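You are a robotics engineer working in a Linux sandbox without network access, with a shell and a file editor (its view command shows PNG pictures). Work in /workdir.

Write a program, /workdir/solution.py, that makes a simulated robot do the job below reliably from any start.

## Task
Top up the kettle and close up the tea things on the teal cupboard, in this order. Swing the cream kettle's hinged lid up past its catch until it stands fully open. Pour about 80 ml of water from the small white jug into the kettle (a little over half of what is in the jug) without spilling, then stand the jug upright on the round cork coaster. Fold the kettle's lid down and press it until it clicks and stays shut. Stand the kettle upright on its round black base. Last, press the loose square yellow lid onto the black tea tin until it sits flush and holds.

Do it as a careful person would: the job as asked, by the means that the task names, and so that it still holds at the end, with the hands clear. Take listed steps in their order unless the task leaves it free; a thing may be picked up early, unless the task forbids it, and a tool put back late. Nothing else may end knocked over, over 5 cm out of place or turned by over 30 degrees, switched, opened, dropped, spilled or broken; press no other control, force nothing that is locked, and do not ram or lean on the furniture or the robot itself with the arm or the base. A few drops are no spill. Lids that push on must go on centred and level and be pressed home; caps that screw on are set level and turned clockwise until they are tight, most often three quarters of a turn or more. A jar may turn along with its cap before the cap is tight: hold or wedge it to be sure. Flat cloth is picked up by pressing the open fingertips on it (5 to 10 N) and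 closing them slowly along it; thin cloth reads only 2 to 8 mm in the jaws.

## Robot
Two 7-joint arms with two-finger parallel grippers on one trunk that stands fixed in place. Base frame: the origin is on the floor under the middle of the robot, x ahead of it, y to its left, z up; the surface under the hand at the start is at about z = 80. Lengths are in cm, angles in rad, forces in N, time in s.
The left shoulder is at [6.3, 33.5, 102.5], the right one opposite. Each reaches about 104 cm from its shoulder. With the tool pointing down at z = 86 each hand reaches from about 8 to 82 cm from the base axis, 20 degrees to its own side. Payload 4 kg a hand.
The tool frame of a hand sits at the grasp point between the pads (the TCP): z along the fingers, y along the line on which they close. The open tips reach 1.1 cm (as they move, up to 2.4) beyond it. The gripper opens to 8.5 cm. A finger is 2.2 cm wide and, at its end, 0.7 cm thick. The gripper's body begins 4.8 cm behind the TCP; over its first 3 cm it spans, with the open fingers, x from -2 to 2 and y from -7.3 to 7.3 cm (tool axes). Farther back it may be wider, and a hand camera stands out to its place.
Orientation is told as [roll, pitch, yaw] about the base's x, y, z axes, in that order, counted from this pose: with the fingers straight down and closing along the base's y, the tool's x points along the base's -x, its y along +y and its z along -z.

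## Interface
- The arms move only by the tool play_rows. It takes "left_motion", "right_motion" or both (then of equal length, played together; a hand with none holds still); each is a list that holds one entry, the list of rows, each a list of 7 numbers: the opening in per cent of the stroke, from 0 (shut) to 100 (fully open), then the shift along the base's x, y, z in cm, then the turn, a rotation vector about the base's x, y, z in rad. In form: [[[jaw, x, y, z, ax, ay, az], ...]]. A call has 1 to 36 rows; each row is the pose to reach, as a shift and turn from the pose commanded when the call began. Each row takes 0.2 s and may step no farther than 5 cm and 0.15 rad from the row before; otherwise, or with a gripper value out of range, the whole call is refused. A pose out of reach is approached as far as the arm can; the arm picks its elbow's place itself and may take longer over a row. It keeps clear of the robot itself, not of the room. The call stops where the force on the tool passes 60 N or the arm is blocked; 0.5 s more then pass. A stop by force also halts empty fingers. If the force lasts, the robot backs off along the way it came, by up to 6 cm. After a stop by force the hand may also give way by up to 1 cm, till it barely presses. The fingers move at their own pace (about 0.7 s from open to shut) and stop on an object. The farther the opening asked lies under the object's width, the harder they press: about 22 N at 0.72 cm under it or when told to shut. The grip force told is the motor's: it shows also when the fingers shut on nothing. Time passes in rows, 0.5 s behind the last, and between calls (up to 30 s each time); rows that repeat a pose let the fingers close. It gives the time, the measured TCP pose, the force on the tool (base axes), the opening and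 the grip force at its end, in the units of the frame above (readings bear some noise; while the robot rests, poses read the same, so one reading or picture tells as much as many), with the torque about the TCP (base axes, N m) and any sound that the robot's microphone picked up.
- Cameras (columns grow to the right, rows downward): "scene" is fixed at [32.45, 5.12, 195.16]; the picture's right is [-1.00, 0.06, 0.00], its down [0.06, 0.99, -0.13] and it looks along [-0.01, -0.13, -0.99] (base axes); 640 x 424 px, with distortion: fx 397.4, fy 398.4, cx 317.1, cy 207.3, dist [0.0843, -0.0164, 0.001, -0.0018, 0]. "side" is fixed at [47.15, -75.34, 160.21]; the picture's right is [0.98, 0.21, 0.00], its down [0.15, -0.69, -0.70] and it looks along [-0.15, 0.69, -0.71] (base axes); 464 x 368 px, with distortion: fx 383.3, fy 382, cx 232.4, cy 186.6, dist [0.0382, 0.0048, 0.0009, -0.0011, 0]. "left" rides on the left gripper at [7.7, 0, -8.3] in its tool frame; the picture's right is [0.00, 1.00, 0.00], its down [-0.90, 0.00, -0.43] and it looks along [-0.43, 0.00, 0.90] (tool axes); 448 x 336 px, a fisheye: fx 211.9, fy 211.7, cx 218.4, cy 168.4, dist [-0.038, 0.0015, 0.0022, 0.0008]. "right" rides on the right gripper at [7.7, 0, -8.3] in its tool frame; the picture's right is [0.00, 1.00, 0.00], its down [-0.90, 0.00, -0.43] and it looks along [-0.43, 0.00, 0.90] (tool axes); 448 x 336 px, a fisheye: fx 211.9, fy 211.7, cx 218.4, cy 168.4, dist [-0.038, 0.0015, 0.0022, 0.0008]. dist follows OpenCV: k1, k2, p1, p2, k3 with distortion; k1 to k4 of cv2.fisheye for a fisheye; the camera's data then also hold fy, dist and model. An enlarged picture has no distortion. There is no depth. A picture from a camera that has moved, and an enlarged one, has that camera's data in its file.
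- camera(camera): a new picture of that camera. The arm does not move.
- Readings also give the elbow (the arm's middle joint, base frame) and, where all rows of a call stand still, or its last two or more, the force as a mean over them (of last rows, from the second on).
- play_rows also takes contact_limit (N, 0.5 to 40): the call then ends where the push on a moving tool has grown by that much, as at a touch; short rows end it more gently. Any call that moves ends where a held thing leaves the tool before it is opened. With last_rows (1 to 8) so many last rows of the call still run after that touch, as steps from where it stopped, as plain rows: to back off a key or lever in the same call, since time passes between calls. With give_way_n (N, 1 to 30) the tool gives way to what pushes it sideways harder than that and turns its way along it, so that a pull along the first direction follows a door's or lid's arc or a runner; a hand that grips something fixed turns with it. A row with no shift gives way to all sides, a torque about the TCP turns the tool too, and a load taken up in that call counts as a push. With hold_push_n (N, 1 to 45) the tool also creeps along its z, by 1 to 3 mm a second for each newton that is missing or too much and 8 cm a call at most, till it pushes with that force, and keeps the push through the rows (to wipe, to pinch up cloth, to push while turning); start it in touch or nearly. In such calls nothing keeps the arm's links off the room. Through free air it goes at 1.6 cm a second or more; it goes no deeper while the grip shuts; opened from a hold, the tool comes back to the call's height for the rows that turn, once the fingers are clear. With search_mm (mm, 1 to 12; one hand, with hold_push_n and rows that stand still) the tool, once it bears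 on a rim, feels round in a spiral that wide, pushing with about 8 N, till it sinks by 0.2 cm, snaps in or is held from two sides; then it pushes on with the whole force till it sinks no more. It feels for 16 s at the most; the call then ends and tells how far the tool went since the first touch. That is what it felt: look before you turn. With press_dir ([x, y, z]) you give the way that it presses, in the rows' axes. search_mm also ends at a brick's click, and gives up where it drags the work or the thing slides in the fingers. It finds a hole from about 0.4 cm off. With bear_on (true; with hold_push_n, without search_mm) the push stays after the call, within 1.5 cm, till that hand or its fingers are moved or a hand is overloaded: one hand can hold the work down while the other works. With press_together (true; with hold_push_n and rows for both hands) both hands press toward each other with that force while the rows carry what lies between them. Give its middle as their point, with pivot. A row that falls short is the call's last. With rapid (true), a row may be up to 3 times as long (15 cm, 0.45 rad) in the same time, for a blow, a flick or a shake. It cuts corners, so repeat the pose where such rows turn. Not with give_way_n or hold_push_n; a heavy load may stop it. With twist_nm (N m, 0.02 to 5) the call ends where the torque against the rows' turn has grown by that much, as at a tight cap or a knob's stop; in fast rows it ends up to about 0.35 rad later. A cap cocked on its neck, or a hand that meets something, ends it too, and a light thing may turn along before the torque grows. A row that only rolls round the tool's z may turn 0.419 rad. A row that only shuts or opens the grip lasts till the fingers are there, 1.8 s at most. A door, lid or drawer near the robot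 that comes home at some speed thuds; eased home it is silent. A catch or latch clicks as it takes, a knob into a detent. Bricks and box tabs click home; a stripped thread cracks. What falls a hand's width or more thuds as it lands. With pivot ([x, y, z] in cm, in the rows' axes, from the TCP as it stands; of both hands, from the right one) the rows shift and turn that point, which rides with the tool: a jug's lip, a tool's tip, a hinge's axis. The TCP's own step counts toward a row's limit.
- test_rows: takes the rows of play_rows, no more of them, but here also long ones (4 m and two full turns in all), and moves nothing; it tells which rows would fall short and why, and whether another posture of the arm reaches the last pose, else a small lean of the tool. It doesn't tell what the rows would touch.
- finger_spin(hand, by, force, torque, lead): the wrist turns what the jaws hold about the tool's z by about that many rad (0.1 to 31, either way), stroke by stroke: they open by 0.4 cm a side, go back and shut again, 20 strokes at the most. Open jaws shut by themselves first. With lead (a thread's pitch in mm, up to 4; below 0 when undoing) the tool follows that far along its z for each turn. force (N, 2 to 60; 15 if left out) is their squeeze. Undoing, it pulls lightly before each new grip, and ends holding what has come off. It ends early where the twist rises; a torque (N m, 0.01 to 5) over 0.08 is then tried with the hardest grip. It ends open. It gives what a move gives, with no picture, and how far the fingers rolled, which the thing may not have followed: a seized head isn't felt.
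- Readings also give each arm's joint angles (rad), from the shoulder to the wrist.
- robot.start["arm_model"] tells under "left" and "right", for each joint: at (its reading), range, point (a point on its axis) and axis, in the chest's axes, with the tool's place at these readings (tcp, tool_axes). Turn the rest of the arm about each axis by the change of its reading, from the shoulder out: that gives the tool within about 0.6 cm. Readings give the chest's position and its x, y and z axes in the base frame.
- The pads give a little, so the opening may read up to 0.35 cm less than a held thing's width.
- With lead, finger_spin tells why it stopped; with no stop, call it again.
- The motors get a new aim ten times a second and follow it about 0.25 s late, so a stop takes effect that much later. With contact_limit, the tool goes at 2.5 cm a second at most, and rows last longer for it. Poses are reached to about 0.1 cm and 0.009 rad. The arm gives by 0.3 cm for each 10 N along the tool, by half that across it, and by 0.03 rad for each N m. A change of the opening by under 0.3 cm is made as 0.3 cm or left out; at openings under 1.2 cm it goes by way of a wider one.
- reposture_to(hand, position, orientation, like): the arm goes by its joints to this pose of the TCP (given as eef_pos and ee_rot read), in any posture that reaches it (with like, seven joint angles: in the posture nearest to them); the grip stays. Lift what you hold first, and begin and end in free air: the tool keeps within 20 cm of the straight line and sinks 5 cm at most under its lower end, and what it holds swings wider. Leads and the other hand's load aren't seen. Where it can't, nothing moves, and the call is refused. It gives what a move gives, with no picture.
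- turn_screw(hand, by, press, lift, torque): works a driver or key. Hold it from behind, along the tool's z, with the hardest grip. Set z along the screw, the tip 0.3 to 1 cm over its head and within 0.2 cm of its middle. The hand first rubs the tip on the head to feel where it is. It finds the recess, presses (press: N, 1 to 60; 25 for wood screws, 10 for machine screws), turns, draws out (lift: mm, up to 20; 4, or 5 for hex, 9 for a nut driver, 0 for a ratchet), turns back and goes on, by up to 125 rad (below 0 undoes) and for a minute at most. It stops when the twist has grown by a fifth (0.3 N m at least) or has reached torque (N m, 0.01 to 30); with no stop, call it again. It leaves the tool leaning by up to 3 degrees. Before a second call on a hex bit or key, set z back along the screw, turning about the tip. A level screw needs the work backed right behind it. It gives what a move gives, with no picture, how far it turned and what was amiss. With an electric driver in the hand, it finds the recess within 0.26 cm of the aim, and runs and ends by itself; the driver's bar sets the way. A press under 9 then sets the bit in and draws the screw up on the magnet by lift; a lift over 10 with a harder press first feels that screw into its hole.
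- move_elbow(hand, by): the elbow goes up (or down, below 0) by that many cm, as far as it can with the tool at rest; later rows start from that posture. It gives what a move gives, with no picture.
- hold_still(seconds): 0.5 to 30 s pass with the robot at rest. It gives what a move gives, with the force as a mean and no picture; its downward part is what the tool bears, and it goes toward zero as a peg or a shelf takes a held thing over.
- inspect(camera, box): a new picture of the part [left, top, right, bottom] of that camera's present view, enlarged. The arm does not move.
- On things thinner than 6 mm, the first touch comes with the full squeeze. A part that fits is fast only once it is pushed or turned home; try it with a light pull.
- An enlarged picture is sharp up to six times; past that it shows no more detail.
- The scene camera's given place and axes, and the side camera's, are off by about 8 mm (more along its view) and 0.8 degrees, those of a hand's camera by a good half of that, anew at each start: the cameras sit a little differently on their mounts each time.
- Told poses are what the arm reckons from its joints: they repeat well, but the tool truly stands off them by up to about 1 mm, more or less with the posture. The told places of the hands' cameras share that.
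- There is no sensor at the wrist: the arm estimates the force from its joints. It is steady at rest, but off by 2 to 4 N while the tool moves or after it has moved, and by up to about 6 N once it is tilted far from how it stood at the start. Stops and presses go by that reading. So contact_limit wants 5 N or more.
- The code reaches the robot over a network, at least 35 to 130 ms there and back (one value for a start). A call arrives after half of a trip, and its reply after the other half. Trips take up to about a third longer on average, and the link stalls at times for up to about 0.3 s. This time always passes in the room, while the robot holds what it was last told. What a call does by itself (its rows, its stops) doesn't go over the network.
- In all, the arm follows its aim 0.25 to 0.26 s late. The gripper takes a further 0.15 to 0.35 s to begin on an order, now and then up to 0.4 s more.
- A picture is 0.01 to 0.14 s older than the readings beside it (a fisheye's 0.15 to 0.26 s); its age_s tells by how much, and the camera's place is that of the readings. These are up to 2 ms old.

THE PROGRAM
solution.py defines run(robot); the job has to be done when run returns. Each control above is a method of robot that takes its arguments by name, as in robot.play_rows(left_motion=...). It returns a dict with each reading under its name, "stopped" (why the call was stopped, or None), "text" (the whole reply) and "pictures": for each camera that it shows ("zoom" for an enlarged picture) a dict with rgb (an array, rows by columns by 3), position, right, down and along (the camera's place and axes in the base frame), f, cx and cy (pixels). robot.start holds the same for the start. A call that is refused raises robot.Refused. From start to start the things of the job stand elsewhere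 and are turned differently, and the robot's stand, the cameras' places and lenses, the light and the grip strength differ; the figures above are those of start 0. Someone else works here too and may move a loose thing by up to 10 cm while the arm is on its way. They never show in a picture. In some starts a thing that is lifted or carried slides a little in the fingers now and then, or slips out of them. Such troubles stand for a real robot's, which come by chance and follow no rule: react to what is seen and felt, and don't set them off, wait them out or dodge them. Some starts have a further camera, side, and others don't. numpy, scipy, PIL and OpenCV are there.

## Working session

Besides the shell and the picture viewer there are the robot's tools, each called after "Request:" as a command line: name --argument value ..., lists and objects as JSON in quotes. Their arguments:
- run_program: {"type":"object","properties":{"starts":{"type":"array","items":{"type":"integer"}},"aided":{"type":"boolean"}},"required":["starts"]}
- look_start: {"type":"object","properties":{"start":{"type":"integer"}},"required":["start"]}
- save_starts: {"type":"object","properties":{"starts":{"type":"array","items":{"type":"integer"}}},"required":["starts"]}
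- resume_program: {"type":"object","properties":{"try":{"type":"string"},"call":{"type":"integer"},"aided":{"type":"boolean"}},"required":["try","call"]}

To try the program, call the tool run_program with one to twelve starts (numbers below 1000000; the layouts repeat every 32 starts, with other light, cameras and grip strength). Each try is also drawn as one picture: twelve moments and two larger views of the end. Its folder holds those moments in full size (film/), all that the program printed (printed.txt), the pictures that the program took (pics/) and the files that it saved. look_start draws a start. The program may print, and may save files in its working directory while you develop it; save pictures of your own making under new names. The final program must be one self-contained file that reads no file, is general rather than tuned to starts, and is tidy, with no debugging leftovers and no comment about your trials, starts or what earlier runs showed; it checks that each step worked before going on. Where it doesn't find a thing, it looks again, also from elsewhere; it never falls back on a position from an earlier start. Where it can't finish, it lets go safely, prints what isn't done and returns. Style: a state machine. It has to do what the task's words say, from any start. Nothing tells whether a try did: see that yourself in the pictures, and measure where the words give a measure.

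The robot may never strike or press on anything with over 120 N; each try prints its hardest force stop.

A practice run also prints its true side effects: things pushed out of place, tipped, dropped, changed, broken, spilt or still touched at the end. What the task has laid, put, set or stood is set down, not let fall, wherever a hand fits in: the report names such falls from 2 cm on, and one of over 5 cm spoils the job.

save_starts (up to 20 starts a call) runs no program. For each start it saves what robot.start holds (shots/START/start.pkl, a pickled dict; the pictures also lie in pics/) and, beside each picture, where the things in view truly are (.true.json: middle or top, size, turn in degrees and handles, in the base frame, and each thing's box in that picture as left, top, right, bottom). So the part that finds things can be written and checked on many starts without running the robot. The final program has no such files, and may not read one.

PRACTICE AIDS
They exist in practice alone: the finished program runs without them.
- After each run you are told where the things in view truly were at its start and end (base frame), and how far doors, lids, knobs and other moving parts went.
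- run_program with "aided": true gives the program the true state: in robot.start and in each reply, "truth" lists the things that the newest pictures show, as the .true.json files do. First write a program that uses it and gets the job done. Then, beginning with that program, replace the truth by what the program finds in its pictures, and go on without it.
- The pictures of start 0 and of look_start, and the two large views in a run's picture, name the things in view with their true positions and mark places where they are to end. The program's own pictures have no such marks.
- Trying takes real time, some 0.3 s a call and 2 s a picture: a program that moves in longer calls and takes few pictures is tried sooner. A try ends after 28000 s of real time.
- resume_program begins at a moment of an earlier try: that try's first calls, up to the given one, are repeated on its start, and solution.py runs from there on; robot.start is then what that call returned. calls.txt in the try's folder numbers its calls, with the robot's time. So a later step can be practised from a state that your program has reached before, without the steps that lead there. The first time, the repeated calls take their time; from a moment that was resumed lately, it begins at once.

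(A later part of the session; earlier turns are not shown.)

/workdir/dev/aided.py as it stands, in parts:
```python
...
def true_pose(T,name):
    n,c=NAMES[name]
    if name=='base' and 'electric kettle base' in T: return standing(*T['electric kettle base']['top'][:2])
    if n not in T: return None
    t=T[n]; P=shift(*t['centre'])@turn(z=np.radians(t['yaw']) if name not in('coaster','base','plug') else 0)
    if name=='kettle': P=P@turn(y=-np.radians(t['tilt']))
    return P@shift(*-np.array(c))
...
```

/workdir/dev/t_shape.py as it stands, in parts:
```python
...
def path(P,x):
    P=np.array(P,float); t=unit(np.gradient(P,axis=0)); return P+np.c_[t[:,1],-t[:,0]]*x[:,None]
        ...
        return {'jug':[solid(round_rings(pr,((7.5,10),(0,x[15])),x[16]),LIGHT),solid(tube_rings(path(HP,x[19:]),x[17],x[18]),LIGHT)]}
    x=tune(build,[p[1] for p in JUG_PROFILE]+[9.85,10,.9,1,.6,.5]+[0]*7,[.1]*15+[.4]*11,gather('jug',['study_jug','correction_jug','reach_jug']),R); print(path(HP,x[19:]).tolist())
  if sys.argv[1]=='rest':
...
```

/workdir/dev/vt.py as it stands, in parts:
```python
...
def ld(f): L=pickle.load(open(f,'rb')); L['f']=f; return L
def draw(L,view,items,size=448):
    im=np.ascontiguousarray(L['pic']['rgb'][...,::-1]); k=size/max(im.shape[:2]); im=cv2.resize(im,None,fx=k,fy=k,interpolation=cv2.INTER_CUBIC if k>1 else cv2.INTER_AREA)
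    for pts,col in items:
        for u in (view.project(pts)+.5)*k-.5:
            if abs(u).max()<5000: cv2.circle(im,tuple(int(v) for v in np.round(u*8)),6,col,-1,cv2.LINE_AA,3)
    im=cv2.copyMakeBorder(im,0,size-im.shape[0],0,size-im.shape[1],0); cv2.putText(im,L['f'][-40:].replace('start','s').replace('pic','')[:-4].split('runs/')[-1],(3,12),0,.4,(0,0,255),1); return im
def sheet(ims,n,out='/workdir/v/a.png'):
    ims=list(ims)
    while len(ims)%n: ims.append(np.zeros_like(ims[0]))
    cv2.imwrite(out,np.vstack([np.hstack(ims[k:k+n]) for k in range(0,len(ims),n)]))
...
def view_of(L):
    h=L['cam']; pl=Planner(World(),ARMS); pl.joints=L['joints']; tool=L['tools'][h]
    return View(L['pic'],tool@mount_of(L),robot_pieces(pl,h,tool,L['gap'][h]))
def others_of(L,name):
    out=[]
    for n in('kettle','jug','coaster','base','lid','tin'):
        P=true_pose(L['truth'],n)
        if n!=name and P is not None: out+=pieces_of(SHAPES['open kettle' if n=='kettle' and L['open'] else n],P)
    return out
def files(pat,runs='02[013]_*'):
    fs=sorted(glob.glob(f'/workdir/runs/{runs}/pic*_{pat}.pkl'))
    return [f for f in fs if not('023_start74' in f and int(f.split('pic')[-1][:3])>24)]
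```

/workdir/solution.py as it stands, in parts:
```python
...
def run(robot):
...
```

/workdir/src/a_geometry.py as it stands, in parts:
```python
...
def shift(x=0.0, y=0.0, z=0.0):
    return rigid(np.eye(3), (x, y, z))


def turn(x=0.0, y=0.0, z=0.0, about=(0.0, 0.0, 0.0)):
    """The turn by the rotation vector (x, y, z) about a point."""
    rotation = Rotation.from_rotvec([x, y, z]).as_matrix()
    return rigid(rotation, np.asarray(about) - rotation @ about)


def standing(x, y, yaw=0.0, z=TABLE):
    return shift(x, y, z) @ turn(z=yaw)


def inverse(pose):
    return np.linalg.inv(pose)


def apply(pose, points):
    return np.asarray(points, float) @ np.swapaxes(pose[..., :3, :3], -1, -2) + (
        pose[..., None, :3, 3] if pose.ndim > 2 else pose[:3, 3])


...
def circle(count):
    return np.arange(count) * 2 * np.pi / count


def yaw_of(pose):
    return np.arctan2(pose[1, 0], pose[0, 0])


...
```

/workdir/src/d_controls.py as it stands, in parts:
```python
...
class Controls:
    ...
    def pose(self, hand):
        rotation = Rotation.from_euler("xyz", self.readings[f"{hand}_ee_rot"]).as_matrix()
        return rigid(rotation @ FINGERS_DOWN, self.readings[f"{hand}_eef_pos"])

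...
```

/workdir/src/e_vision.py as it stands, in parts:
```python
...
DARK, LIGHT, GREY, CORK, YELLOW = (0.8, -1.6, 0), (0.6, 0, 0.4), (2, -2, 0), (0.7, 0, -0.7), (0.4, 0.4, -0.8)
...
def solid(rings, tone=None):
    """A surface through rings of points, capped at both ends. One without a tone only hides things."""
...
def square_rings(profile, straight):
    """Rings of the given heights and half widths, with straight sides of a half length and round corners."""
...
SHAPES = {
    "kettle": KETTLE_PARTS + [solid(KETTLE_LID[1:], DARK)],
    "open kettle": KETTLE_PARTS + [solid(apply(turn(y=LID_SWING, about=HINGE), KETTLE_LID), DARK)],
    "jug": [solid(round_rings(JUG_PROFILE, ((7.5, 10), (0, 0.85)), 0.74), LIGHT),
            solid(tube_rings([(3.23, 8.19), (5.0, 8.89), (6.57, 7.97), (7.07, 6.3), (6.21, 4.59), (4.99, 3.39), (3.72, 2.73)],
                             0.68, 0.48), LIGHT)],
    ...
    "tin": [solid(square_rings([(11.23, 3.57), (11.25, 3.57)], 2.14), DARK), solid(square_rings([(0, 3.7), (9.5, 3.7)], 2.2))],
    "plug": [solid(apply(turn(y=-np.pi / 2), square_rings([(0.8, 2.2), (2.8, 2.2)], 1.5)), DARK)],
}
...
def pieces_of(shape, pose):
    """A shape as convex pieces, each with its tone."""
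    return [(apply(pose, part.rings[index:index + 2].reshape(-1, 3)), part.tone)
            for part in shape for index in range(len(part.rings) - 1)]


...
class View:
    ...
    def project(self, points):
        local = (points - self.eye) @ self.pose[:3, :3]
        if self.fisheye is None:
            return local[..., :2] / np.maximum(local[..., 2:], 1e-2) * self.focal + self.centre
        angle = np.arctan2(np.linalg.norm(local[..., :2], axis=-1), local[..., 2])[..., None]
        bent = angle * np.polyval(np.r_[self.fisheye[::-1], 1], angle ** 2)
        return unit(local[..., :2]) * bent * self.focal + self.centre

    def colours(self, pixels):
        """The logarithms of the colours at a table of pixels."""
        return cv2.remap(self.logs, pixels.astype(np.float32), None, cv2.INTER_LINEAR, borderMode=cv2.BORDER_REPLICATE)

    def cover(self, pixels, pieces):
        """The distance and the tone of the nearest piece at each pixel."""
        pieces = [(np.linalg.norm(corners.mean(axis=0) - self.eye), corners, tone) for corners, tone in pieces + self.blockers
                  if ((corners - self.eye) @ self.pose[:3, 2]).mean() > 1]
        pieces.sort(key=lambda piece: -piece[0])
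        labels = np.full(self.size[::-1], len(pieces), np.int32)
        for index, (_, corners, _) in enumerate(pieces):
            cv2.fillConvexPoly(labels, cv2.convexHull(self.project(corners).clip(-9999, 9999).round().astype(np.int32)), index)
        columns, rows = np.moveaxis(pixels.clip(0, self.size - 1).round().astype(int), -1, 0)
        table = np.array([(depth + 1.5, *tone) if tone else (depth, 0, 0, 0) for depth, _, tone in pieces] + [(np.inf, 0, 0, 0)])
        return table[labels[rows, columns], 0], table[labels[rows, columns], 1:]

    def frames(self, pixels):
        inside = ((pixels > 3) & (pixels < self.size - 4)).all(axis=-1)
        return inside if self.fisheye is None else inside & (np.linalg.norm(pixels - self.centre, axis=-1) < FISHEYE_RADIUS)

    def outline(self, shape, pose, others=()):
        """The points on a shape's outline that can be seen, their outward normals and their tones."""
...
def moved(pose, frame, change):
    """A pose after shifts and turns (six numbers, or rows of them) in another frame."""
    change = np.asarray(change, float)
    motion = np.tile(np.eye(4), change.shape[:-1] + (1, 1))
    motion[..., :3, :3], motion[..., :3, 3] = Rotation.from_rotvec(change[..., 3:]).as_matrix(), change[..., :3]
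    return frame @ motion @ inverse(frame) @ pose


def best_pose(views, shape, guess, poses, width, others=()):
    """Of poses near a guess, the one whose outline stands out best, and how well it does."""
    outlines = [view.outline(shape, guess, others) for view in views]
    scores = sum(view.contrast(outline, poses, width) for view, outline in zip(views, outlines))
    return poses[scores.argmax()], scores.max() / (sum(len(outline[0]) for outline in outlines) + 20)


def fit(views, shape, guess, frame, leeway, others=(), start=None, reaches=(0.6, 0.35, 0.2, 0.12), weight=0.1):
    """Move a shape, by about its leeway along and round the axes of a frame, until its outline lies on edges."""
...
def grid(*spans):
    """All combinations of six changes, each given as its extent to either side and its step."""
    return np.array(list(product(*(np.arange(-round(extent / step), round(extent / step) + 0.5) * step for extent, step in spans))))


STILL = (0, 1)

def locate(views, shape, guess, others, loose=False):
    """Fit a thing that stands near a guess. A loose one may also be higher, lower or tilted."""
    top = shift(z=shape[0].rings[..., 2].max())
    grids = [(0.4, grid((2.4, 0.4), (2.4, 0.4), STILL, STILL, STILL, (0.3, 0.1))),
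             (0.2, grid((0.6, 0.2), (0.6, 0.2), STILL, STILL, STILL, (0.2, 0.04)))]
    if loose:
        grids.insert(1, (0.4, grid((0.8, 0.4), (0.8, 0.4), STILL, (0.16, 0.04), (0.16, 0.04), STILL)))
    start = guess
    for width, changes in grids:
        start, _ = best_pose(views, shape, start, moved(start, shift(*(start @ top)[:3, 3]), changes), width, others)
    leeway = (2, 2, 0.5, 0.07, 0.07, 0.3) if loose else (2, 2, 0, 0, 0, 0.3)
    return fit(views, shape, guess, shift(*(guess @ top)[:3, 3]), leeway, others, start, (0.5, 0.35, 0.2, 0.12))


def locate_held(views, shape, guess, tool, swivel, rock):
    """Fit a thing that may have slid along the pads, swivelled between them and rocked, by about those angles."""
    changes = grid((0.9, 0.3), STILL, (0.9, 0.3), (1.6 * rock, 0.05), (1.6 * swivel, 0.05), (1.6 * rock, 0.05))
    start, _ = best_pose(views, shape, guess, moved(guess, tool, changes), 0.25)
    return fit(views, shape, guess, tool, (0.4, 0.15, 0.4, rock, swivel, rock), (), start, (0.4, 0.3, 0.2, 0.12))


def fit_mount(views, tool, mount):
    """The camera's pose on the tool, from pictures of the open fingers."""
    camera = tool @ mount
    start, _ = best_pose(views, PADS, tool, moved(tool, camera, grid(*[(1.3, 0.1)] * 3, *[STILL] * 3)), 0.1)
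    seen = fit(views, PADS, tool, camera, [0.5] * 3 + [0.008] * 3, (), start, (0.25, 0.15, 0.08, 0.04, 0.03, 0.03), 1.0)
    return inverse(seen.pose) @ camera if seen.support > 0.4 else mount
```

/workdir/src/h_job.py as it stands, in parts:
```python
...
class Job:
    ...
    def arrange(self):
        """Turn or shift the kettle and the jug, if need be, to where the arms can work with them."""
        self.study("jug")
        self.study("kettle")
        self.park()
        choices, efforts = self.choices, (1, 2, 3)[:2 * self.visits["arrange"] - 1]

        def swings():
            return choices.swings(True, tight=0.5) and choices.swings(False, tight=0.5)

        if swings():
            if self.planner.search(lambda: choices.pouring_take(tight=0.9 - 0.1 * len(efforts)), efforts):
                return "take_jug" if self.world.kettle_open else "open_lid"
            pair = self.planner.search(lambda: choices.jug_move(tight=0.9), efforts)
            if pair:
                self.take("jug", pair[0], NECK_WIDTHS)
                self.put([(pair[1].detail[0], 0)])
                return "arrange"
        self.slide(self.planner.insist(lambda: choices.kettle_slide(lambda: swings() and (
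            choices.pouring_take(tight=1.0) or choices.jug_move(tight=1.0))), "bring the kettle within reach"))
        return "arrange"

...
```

View /workdir/v/a.png

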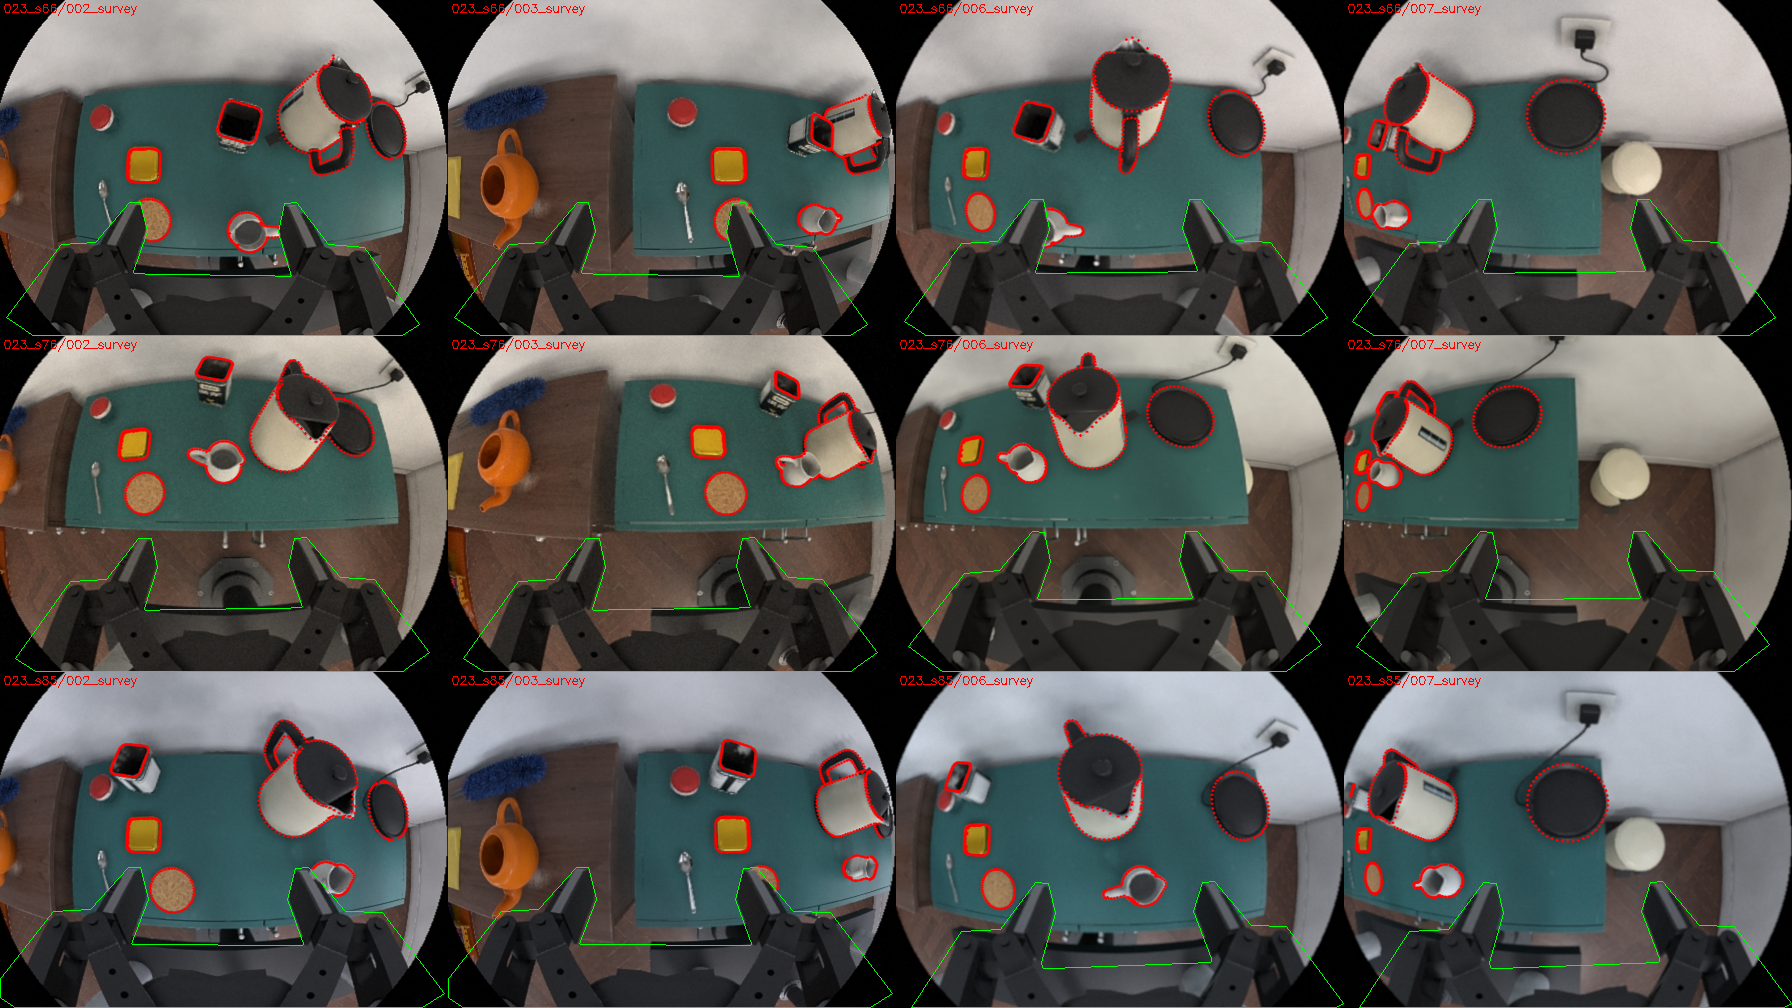

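```bash
cd /workdir; export OMP_NUM_THREADS=1; python - <<'E'
s=open('src/e_vision.py').read()
old=s[s.index('def locate(views'):s.index('def locate_held')]
new='''def locate(views, shape, guess, others, loose=False):
    """Fit a thing that stands near a guess. A loose one may also be higher, lower or tilted."""
    top = shift(z=shape[0].rings[..., 2].max())
    grids = [(0.4, grid((2.4, 0.4), (2.4, 0.4), STILL, STILL, STILL, (0.3, 0.1))),
             (0.2, grid((0.6, 0.2), (0.6, 0.2), STILL, STILL, STILL, (0.2, 0.04)))]
    if loose:
        grids.insert(1, (0.3, grid((0.6, 0.3), (0.6, 0.3), STILL, (0.24, 0.04), (0.24, 0.04), STILL)))
    start = guess
    for width, changes in grids:
        start, _ = best_pose(views, shape, start, moved(start, shift(*(start @ top)[:3, 3]), changes), width, others)
    leeway = (2, 2, 0.5, 0.1, 0.1, 0.3) if loose else (2, 2, 0, 0, 0, 0.3)
    return fit(views, shape, guess, shift(*(guess @ top)[:3, 3]), leeway, others, start, (0.5, 0.35, 0.2, 0.12))


def scan(views, shape, guesses, extent, others=()):
    """Each guess, shifted along its x and y to where the shape stands out best. The best come first."""
    changes = grid((extent, 0.8), (extent, 0.8), *[STILL] * 4)
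    found = [best_pose(views, shape, guess, moved(guess, guess, changes), 0.6, others) for guess in guesses]
    return [pose for pose, _ in sorted(found, key=lambda entry: -entry[1])]


def search(views, shape, spots, others):
    """Fit a thing that stands somewhere round one of the spots, turned any way."""
    places = scan(views, shape, spots, 4.8, others)[:6]
    guesses = [scan(views, shape, [place @ turn(z=angle) for angle in circle(14)], 1.6, others)[0] for place in places]
    return max((locate(views, shape, guess, others) for guess in guesses), key=lambda found: found.support * found.count ** 0.3)


def map_top(views, spots, others):
    """Which of a table of spots on the top are seen, and which are seen bare and teal."""
    seen = bare = False
    for view in views:
        pixels = view.project(spots)
        free = view.frames(pixels) & np.isinf(view.cover(pixels, others)[0])
        seen, bare = seen | free, bare | free & (view.colours(pixels) @ (-1, 1, 0) > 0.2)
    return seen, bare


'''
s=s.replace(old,new)
s=s.replace('''solid(apply(turn(y=-np.pi / 2), square_rings([(0.8, 2.2), (2.8, 2.2)], 1.5)), DARK)''','''solid(square_rings([(0.8, 2.2), (2.8, 2.2)], 1.5), DARK)''')
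open('src/e_vision.py','w').write(s)
E
cat > dev/t_stock.py <<'E'
exec(open('/workdir/dev/vt.py').read())
runs=sorted(set(os.path.dirname(f) for f in files('survey')))[int(sys.argv[1])::int(sys.argv[2])]
for r in runs:
    Ls=[ld(f) for f in files('survey',os.path.basename(r))[:4]]; V=[view_of(L) for L in Ls]; T=dict(ld(files('scene',os.path.basename(r))[0])['truth']); t0=time.time()
    xs,ys=np.arange(10,100,.5),np.arange(-70,70,.5); spots=np.stack(np.meshgrid(xs,ys,[TABLE],indexing='ij'),-1)[:,:,0]
    seen,bare=map_top(V,spots,[])
    cols=bare.sum(0)>30; back=np.median([xs[np.flatnonzero(c)[-1]] for c in bare.T[cols]]); off=np.array(T['kitchen timer']['centre'][:2])-(57,38) if 'kitchen timer' in T else np.zeros(2)
    out='%s back %.1f ends %s |'%(r[-11:],back-66.1-off[0],ys[cols][[0,-1]]-off[1]); O=[]
    S=[standing(x,y) for x in np.arange(back-38,back,9) for y in np.arange(ys[cols][0]+6,ys[cols][-1],9)]
    for n in('kettle','base','lid','coaster','tin','jug'):
        F=search(V,SHAPES[n],S,O); O=O+pieces_of(SHAPES[n],F.pose); P=true_pose(T,n); a=np.degrees(yaw_of(inverse(P)@F.pose)); a=(a+45)%90-45 if n in('lid','tin') else 0 if n in('base','coaster') else a
        out+=' %s %.1f/%.0f s%.2f'%(n[:3],np.linalg.norm((F.pose-P)[:2,3]),a,F.support)
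    G=[shift(back+2.1,y,z)@turn(y=-np.pi/2) for y in np.arange(-60,60,9) for z in(90,99)]; p=scan(V,SHAPES['plug'],G,4.8,O)[0]
    print(out,'plug',p[1:3,3]-(-46+off[1],98),'%.0fs'%(time.time()-t0),flush=True)
E
python dev/t_stock.py 0 2 > v/o1.txt & python dev/t_stock.py 1 2 > v/o2.txt; wait; cat v/o1.txt v/o2.txt
```

```text
020_start35 back 0.4 ends [-50.5  49. ] | ket 0.2/0 s0.74 bas 0.3/0 s0.89 lid 0.4/-3 s0.84 coa 0.3/0 s0.93 tin 0.1/0 s0.61 jug 0.1/1 s0.89 plug [-0.2 -0.6] 27s
021_start64 back 0.4 ends [-50.5  49. ] | ket 0.2/-0 s0.77 bas 0.4/0 s0.76 lid 0.4/1 s0.83 coa 0.3/0 s1.00 tin 0.2/1 s0.79 jug 0.2/1 s0.93 plug [-0.2 -0.6] 25s
021_start66 back 0.4 ends [-50.5  49. ] | ket 0.2/0 s0.75 bas 0.5/0 s0.72 lid 0.5/1 s0.76 coa 0.3/0 s0.95 tin 0.3/3 s0.68 jug 0.1/-1 s0.95 plug [-0.2 -0.6] 25s
021_start69 back 0.4 ends [-50.5  49. ] | ket 0.3/-0 s0.76 bas 0.5/0 s0.93 lid 0.4/0 s0.84 coa 0.3/0 s0.99 tin 0.1/1 s0.67 jug 0.2/0 s0.90 plug [-0.2 -0.6] 26s
021_start71 back 0.4 ends [-50.5  49. ] | ket 0.2/0 s0.82 bas 0.3/0 s0.98 lid 0.4/2 s0.83 coa 0.2/0 s0.90 tin 0.3/-0 s0.96 jug 0.1/0 s0.95 plug [ 0.  -0.6] 27s
021_start75 back 0.4 ends [-50.5  49. ] | ket 0.2/0 s0.69 bas 0.4/0 s0.78 lid 0.4/-0 s0.77 coa 0.3/0 s0.83 tin 0.4/0 s0.65 jug 0.2/1 s0.79 plug [-0.2 -0.6] 28s
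023_start66 back 0.4 ends [-50.5  49. ] | ket 0.2/0 s0.79 bas 0.6/0 s0.74 lid 0.5/0 s0.82 coa 0.4/0 s0.97 tin 0.2/-3 s0.66 jug 0.2/-1 s0.93 plug [-0.2 -0.6] 28s
023_start70 back 0.4 ends [-50.5  49. ] | ket 0.2/0 s0.73 bas 0.4/0 s0.95 lid 0.3/-4 s0.72 coa 0.3/0 s0.88 tin 0.2/-1 s0.54 jug 0.2/1 s0.83 plug [-0.2 -0.6] 26s
023_start74 back 0.4 ends [-50.5  49. ] | ket 0.1/0 s0.80 bas 0.5/0 s0.96 lid 0.4/2 s0.74 coa 0.2/0 s0.99 tin 0.0/-0 s0.59 jug 0.2/0 s0.90 plug [ 0.  -0.6] 25s
023_start80 back 0.4 ends [-50.5  49. ] | ket 0.1/-0 s0.82 bas 0.4/0 s0.96 lid 0.4/0 s0.78 coa 0.2/0 s0.99 tin 0.4/-1 s0.70 jug 0.2/1 s0.86 plug [-0.2 -0.6] 25s
023_start85 back 0.4 ends [-50.5  49. ] | ket 0.0/0 s0.80 bas 0.5/0 s0.81 lid 0.3/-3 s0.82 coa 0.2/0 s0.95 tin 0.3/-1 s0.61 jug 0.2/2 s0.78 plug [-0.2 -0.6] 26s
020_start41 back 0.4 ends [-50.5  49. ] | ket 0.2/0 s0.77 bas 0.4/0 s0.82 lid 0.5/1 s0.83 coa 0.3/0 s0.81 tin 0.4/-6 s0.70 jug 0.2/0 s0.86 plug [ 0.  -0.6] 28s
021_start65 back 0.4 ends [-50.5  49. ] | ket 0.1/-175 s0.62 bas 0.4/0 s0.97 lid 0.5/1 s0.86 coa 0.3/0 s0.95 tin 0.4/-1 s0.80 jug 0.2/0 s0.94 plug [-0.2 -0.6] 25s
021_start68 back 0.4 ends [-50.5  49. ] | ket 0.1/-1 s0.78 bas 0.4/0 s0.94 lid 0.4/1 s0.75 coa 0.2/0 s0.75 tin 0.2/-2 s0.60 jug 0.1/-1 s0.82 plug [ 0.  -0.6] 25s
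021_start70 back 0.4 ends [-50.5  49. ] | ket 0.2/0 s0.70 bas 0.4/0 s0.91 lid 0.3/-1 s0.71 coa 0.3/0 s0.82 tin 0.3/-2 s0.45 jug 0.2/-0 s0.83 plug [-0.2 -0.6] 25s
021_start74 back 0.4 ends [-50.5  49. ] | ket 0.1/0 s0.80 bas 0.6/0 s0.91 lid 0.4/1 s0.79 coa 0.2/0 s0.97 tin 0.1/1 s0.60 jug 0.2/0 s0.91 plug [ 0.  -0.6] 26s
021_start76 back 14.9 ends [-45.5  54. ] | ket 0.1/-0 s0.82 bas 0.3/0 s0.94 lid 0.6/-1 s0.78 coa 0.2/0 s0.99 tin 0.1/1 s0.84 jug 0.2/0 s0.96 plug [ 4.8 -0.6] 28s
023_start67 back 0.4 ends [-50.5  49. ] | ket 0.2/-0 s0.70 bas 0.3/0 s0.85 lid 0.4/1 s0.74 coa 0.1/0 s0.80 tin 0.1/1 s0.57 jug 0.2/3 s0.72 plug [-0.2 -0.6] 28s
023_start72 back 0.4 ends [-50.5  49. ] | ket 0.2/0 s0.83 bas 0.6/0 s0.88 lid 0.5/-0 s0.74 coa 0.4/0 s0.86 tin 0.7/1 s0.67 jug 0.3/-1 s0.80 plug [-0.8 -0.6] 25s
023_start76 back 14.9 ends [-45.5  54. ] | ket 0.2/-0 s0.82 bas 0.3/0 s0.96 lid 0.5/-1 s0.79 coa 0.2/0 s1.00 tin 0.1/-1 s0.77 jug 0.2/0 s0.97 plug [ 4.8 -0.6] 25s
023_start82 back 0.4 ends [-50.5  49. ] | ket 0.3/0 s0.82 bas 0.4/0 s0.95 lid 0.5/3 s0.73 coa 0.3/0 s1.00 tin 0.5/1 s0.51 jug 0.3/-0 s0.96 plug [-0.2 -0.6] 26s
023_start88 back 0.4 ends [-50.5  49. ] | ket 0.1/-0 s0.80 bas 0.4/0 s0.96 lid 0.4/-0 s0.79 coa 0.2/0 s0.92 tin 0.4/-2 s0.65 jug 0.1/-0 s0.78 plug [-0.2 -0.6] 25s
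```

```bash
cd /workdir; export OMP_NUM_THREADS=1; cat > dev/x1.py <<'E'
exec(open('/workdir/dev/vt.py').read())
Ls=[ld(f) for f in files('survey','021_start65')[:4]]; V=[view_of(L) for L in Ls]; T=dict(ld(files('scene','021_start65')[0])['truth']); P=true_pose(T,'kettle'); S=SHAPES['kettle']
ch=grid((1.6,.8),(1.6,.8),*[STILL]*4)
for a in np.radians([-24,-12,0,12,24,90,168,180,192]):
    G=P@turn(z=a); g,s=best_pose(V,S,G,moved(G,G,ch),.6); F=locate(V,S,g,[]); print('%.0f %.2f'%(np.degrees(a),s),'%.2f'%F.support,F.count,'%.0f'%np.degrees(yaw_of(inverse(P)@F.pose)))
sheet([draw(L,v,[(apply(P,v.outline(S,P)[0]),(0,0,255))],448)[:336] for L,v in zip(Ls,V)],4)
import cProfile,pstats
sp=[standing(x,y) for x in np.arange(28,66,9) for y in np.arange(-45,49,9)]
cProfile.run("search(V,SHAPES['jug'],sp,pieces_of(S,P))",'/tmp/p'); pstats.Stats('/tmp/p').sort_stats('cumtime').print_stats(14)
E
python dev/x1.py | cut -c1-130 | grep -v '^$'
```

```text
-24 0.51 0.84 503 -0
-12 0.56 0.84 503 -0
0 0.83 0.84 501 -0
12 0.51 0.84 504 -0
24 0.51 0.84 504 -0
90 0.50 0.47 541 77
168 0.62 0.62 429 179
180 0.64 0.62 428 -178
192 0.61 0.63 422 -174
Fri Dec 25 15:08:21 2026    /tmp/p
         6492064 function calls in 6.200 seconds
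   Ordered by: cumulative time
   List reduced from 214 to 14 due to restriction <14>
   ncalls  tottime  percall  cumtime  percall filename:lineno(function)
        1    0.000    0.000    6.200    6.200 {built-in method builtins.exec}
        1    0.000    0.000    6.200    6.200 <string>:1(<module>)
        1    0.000    0.000    6.199    6.199 <string>:861(search)
      151    0.003    0.000    5.339    0.035 <string>:802(best_pose)
      700    0.136    0.000    5.209    0.007 <string>:740(outline)
        7    0.001    0.000    4.704    0.672 <string>:854(scan)
      700    0.423    0.001    4.557    0.007 <string>:724(cover)
    71092    0.807    0.000    3.345    0.000 <string>:712(project)
        1    0.000    0.000    1.494    1.494 {built-in method builtins.max}
        7    0.000    0.000    1.494    0.213 <string>:865(<genexpr>)
        6    0.000    0.000    1.494    0.249 <string>:840(locate)
      391    0.002    0.000    0.868    0.002 {built-in method builtins.sum}
      755    0.003    0.000    0.860    0.001 <string>:805(<genexpr>)
```

View /workdir/v/a.png

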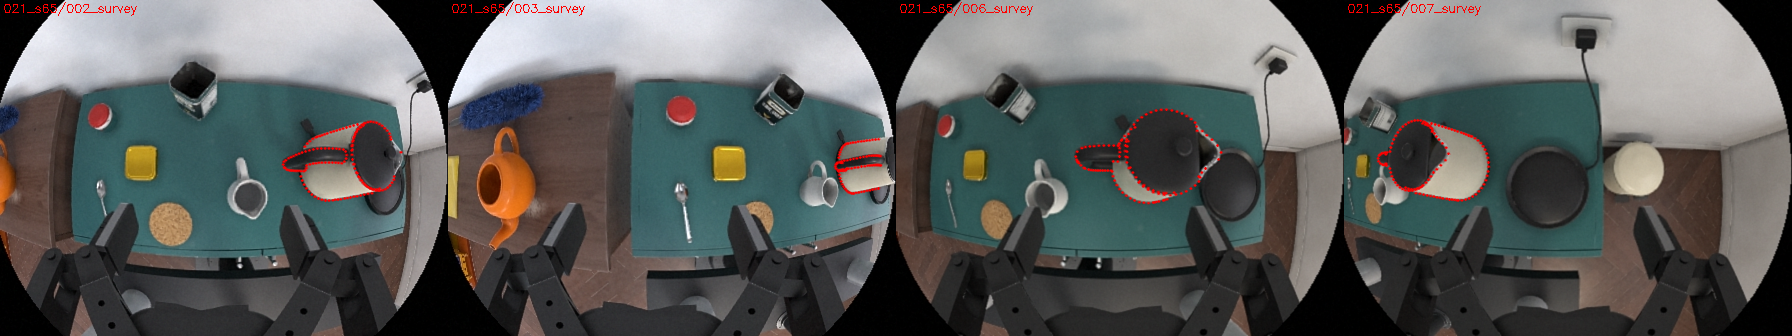

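```bash
cd /workdir; export OMP_NUM_THREADS=1; python - <<'E'
s=open('src/e_vision.py').read()
old=s[s.index('        pieces = [(np.linalg.norm(corners.mean'):s.index('    def frames')]
new='''        pieces = pieces + self.blockers
        starts = np.cumsum([0] + [len(corners) for corners, _ in pieces])
        corners = np.vstack([corners for corners, _ in pieces])
        middles = np.add.reduceat(corners, starts[:-1]) / np.diff(starts)[:, None] - self.eye
        depths, drawn = np.linalg.norm(middles, axis=1), self.project(corners).clip(-9999, 9999).round().astype(np.int32)
        labels = np.full(self.size[::-1], len(pieces), np.int32)
        for index in np.argsort(-depths):
            if middles[index] @ self.pose[:3, 2] > 1:
                cv2.fillConvexPoly(labels, cv2.convexHull(drawn[starts[index]:starts[index + 1]]), int(index))
        columns, rows = np.moveaxis(pixels.clip(0, self.size - 1).round().astype(int), -1, 0)
        table = np.array([(depth + 1.5, *tone) if tone else (depth, 0, 0, 0) for depth, (_, tone) in zip(depths, pieces)]
                         + [(np.inf, 0, 0, 0)])
        return table[labels[rows, columns], 0], table[labels[rows, columns], 1:]

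'''
s=s.replace(old,new)
old=s[s.index('def scan('):s.index('def map_top')]
new='''def scan(views, shape, guesses, extent, turning=STILL, others=()):
    """Each guess, shifted along its x and y and turned to where the shape stands out best. The best come first."""
    changes = grid((extent, 0.8), (extent, 0.8), STILL, STILL, STILL, turning)
    found = [best_pose(views, shape, guess, moved(guess, guess, changes), 0.6, others) for guess in guesses]
    return [pose for pose, _ in sorted(found, key=lambda entry: -entry[1])]


def search(views, shape, spots, others):
    """Fit a thing that stands somewhere round one of the spots, turned any way."""
    guesses = [scan(views, shape, [place @ turn(z=angle) for angle in circle(10)], 1.6, (0.3, 0.1), others)[0]
               for place in scan(views, shape, spots, 4.8, STILL, others)[:5]]
    return max((locate(views, shape, guess, others) for guess in guesses), key=lambda found: found.support * found.count ** 0.3)


'''
s=s.replace(old,new)
open('src/e_vision.py','w').write(s)
E
sed -i 's/G,4.8,O)/G,4.8,STILL,O)/' dev/t_stock.py
python dev/t_stock.py 0 2 > v/o1.txt & python dev/t_stock.py 1 2 > v/o2.txt; wait; cat v/o1.txt v/o2.txt | cut -c1-12,42-200 | grep -E '65|72|70|82'
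cat > dev/x1.py <<'E'
exec(open('/workdir/dev/vt.py').read())
R={0:[],1:[]}
for f in files('study_kettle'):
    L=ld(f); v=view_of(L); P=true_pose(L['truth'],'kettle'); O=others_of(L,'kettle'); now=L['truth']['kettle lid']['now']
    a,b=(locate([v],SHAPES[k],P,O,P[2,3]>81) for k in('kettle','open kettle'))
    R[int(now>60)].append([a.support,b.support,b.support-a.support,b.support*b.count-a.support*a.count,now])
for k in R: print(k,len(R[k])); print(np.percentile(R[k],[0,10,50,90,100],axis=0).T)
E
python dev/x1.py; python dev/t_meas.py study_base study_lid set_lid_lid
```

```text
021_start71  ket 0.2/0 s0.82 bas 0.3/0 s0.98 lid 0.4/0 s0.82 coa 0.2/0 s0.91 tin 0.3/0 s0.96 jug 0.1/0 s0.95 plug [ 0.  -0.6] 15s
023_start66  ket 0.2/0 s0.79 bas 0.6/0 s0.74 lid 0.5/-0 s0.82 coa 0.4/0 s1.00 tin 0.2/-3 s0.66 jug 0.2/-1 s0.93 plug [-0.2 -0.6] 14s
023_start70  ket 0.2/0 s0.73 bas 0.4/0 s0.94 lid 0.3/-2 s0.68 coa 0.3/0 s0.54 tin 0.2/-1 s0.53 jug 0.2/1 s0.83 plug [-0.2 -0.6] 14s
023_start80  ket 0.1/-0 s0.82 bas 0.4/0 s0.95 lid 0.4/-0 s0.78 coa 0.2/0 s0.99 tin 0.4/-0 s0.71 jug 0.2/1 s0.85 plug [-0.2 -0.6] 14s
021_start65  ket 0.2/-0 s0.84 bas 0.4/0 s0.97 lid 0.5/0 s0.87 coa 0.3/0 s0.95 tin 0.4/-0 s0.79 jug 0.2/0 s0.94 plug [-0.2 -0.6] 14s
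021_start68  ket 0.1/-1 s0.78 bas 0.4/0 s0.93 lid 0.4/1 s0.75 coa 0.2/0 s0.74 tin 0.2/-2 s0.59 jug 0.1/-1 s0.82 plug [ 0.  -0.6] 14s
021_start70  ket 0.2/0 s0.70 bas 0.4/0 s0.92 lid 0.3/-4 s0.72 coa 0.3/0 s0.91 tin 0.3/-4 s0.47 jug 0.2/-0 s0.83 plug [-0.2 -0.6] 14s
021_start76 | ket 0.2/-0 s0.82 bas 0.3/0 s0.94 lid 0.6/-1 s0.77 coa 0.2/0 s0.42 tin 0.1/-1 s0.88 jug 0.2/0 s0.96 plug [ 4.8 -0.6] 16s
023_start67  ket 0.2/-0 s0.70 bas 0.3/0 s0.86 lid 0.3/-0 s0.73 coa 0.1/0 s0.80 tin 0.1/1 s0.57 jug 0.2/2 s0.73 plug [-0.2 -0.6] 14s
023_start72  ket 0.2/0 s0.83 bas 0.6/0 s0.88 lid 0.5/-0 s0.74 coa 0.4/0 s0.89 tin 0.7/1 s0.66 jug 0.3/-0 s0.81 plug [-0.8 -0.6] 14s
023_start82  ket 0.3/0 s0.82 bas 0.4/0 s0.96 lid 0.4/-1 s0.71 coa 0.3/0 s1.00 tin 0.5/1 s0.51 jug 0.3/-0 s0.97 plug [-0.2 -0.6] 14s
0 81
[[  0.23   0.76   0.88   0.94   0.95]
 [  0.21   0.26   0.36   0.55   0.64]
 [ -0.68  -0.62  -0.54  -0.21   0.03]
 [-69.4  -43.45 -34.95 -26.73  10.72]
 [  0.     0.     0.     0.     0.  ]]
1 19
[[ 0.39  0.41  0.47  0.54  0.63]
 [ 0.81  0.83  0.87  0.91  0.92]
 [ 0.18  0.33  0.4   0.46  0.49]
 [51.   61.1  66.7  70.84 72.54]
 [81.8  81.8  82.   82.   82.  ]]
study_base         n 19 xy,z,yaw,tilt med [0.2 0.  0.  0. ] p90 [0.28 0.   0.   2.  ] max [0.32 0.   0.   2.  ] sup [0.02 0.6  0.76] cnt 48.0 neg [0.05 0.12 0.82] 0.02s
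study_lid          n 38 xy,z,yaw,tilt med [0.19 0.05 0.45 1.04] p90 [ 0.3   0.18  1.72 11.92] max [ 0.36  0.24  3.84 12.52] sup [0.5  0.67 0.8 ] cnt 62.0 neg [0.06 0.3  0.93] 0.05s
set_lid_lid        n 19 xy,z,yaw,tilt med [0.12 0.06 0.57 8.38] p90 [ 0.34  0.17  2.05 11.61] max [ 0.48  0.26  2.75 11.79] sup [0.56 0.65 0.83] cnt 73.0 neg [0.13 0.69 0.94] 0.06s
22
```

View /workdir/v/a.png

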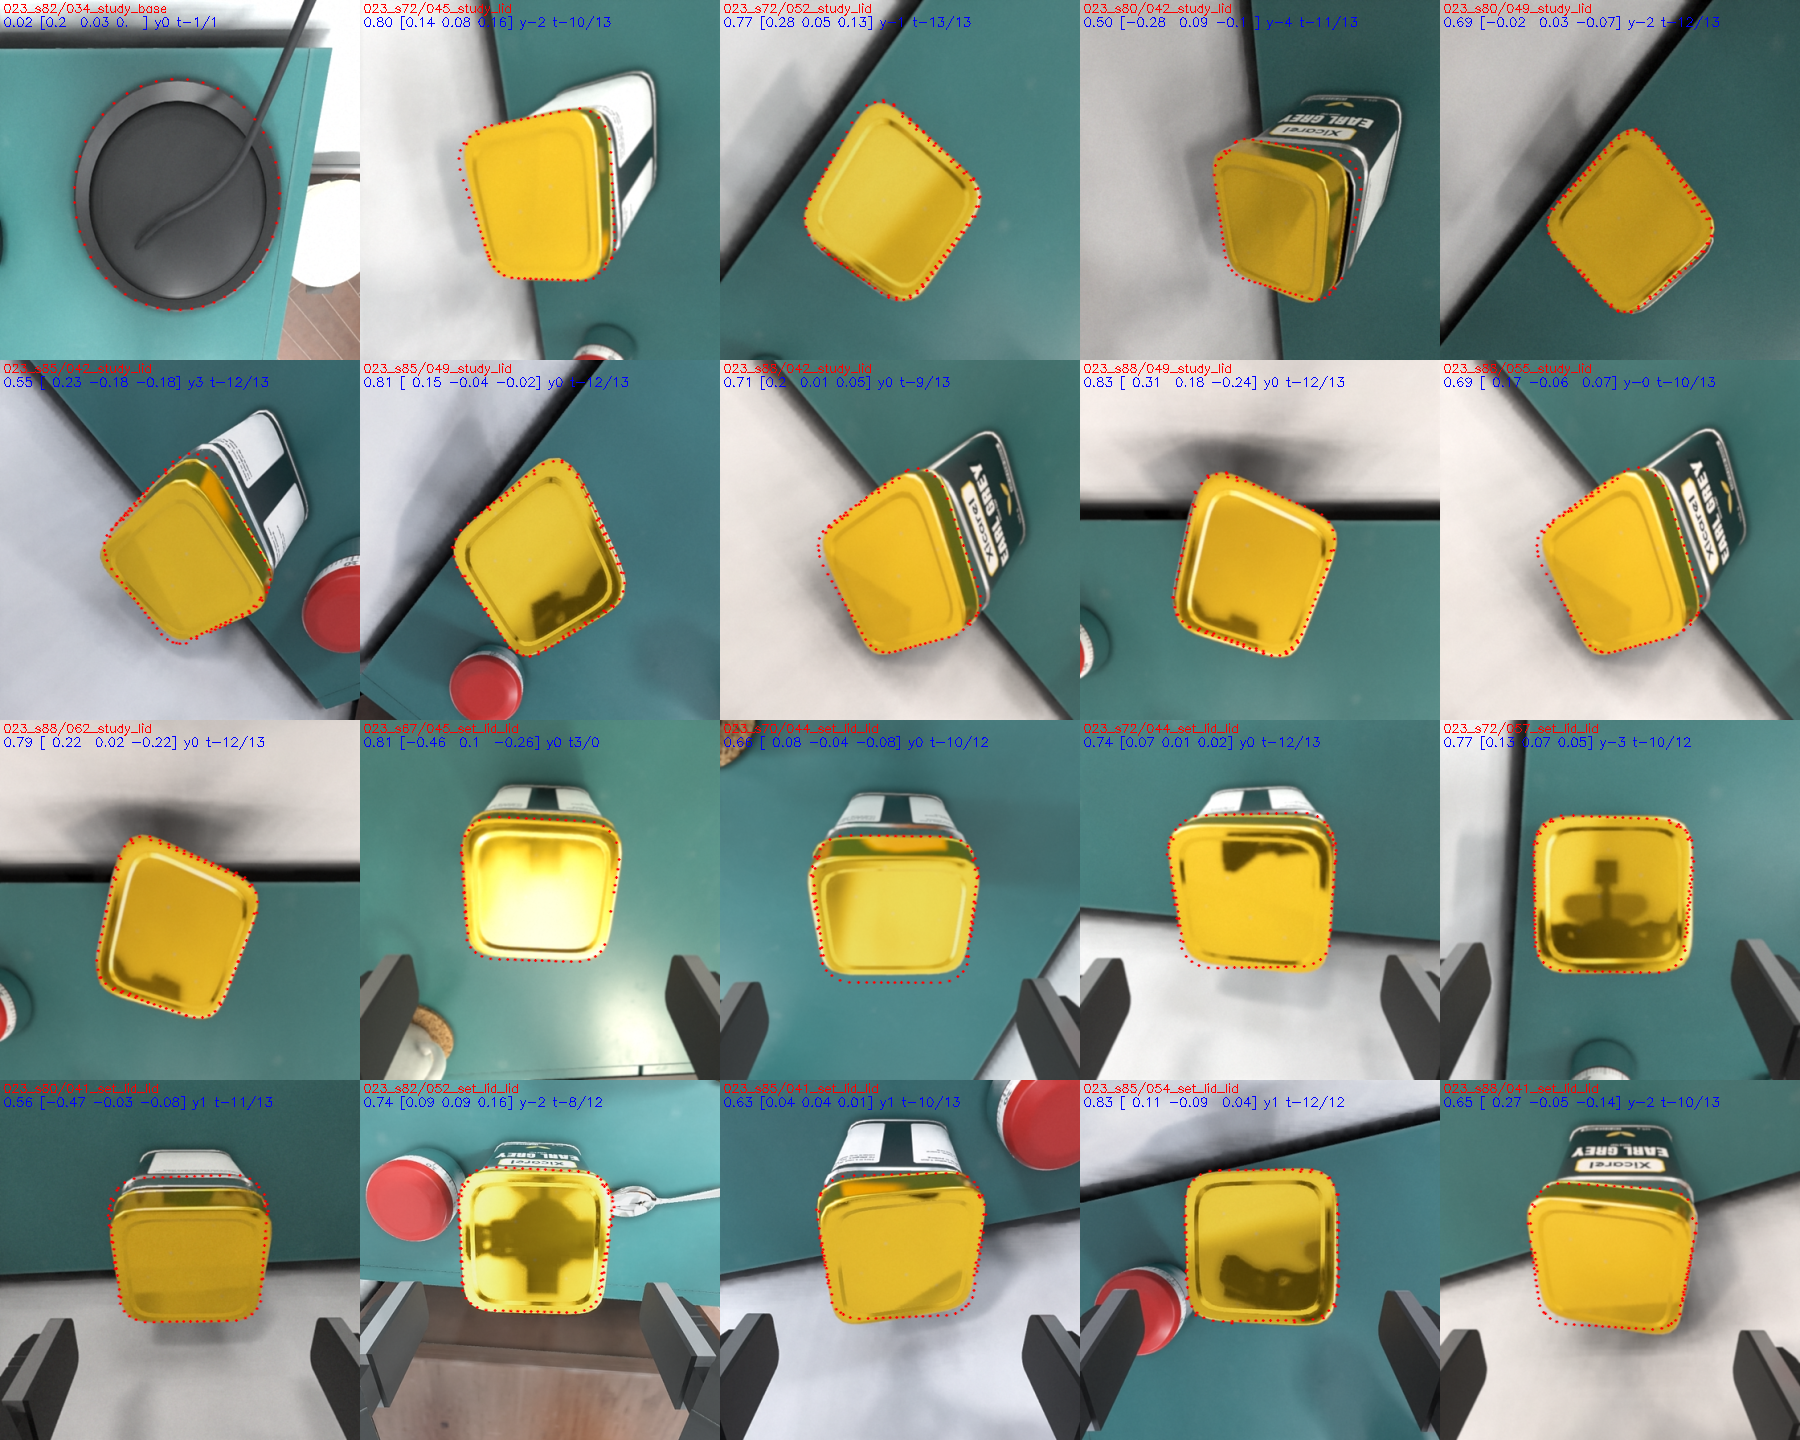

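```bash
cd /workdir; export OMP_NUM_THREADS=1; cat > dev/x1.py <<'E'
exec(open('/workdir/dev/vt.py').read())
ims=[]
def crop(L,rad=4.6,size=300):
    v=view_of(L); P=true_pose(L['truth'],'jug'); c=apply(P,(0,0,7.5)); u=v.project(c); r=v.focal*rad/np.linalg.norm(c-v.eye)*1.15
    M=np.array([[size/2/r,0,size/2-u[0]*size/2/r],[0,size/2/r,size/2-u[1]*size/2/r]]); im=cv2.warpAffine(np.ascontiguousarray(L['pic']['rgb'][...,::-1]),M,(size,size),flags=cv2.INTER_CUBIC)
    cv2.putText(im,L['f'].split('runs/')[1].replace('start','s').replace('pic','')[:-8],(3,12),0,.4,(0,0,255),1); return im
for r in('023_start66','023_start70','023_start80','023_start85'):
    s=files('study_jug',r); h=[f for f in files('held_jug',r) if ld(f)['state'] in('take_jug','pour','set_jug')]
    for f in [s[0]]+h[:4]+[s[-1]]: ims.append(crop(ld(f)))
sheet(ims,6)
E
python dev/x1.py
```

```text
(no output)
```

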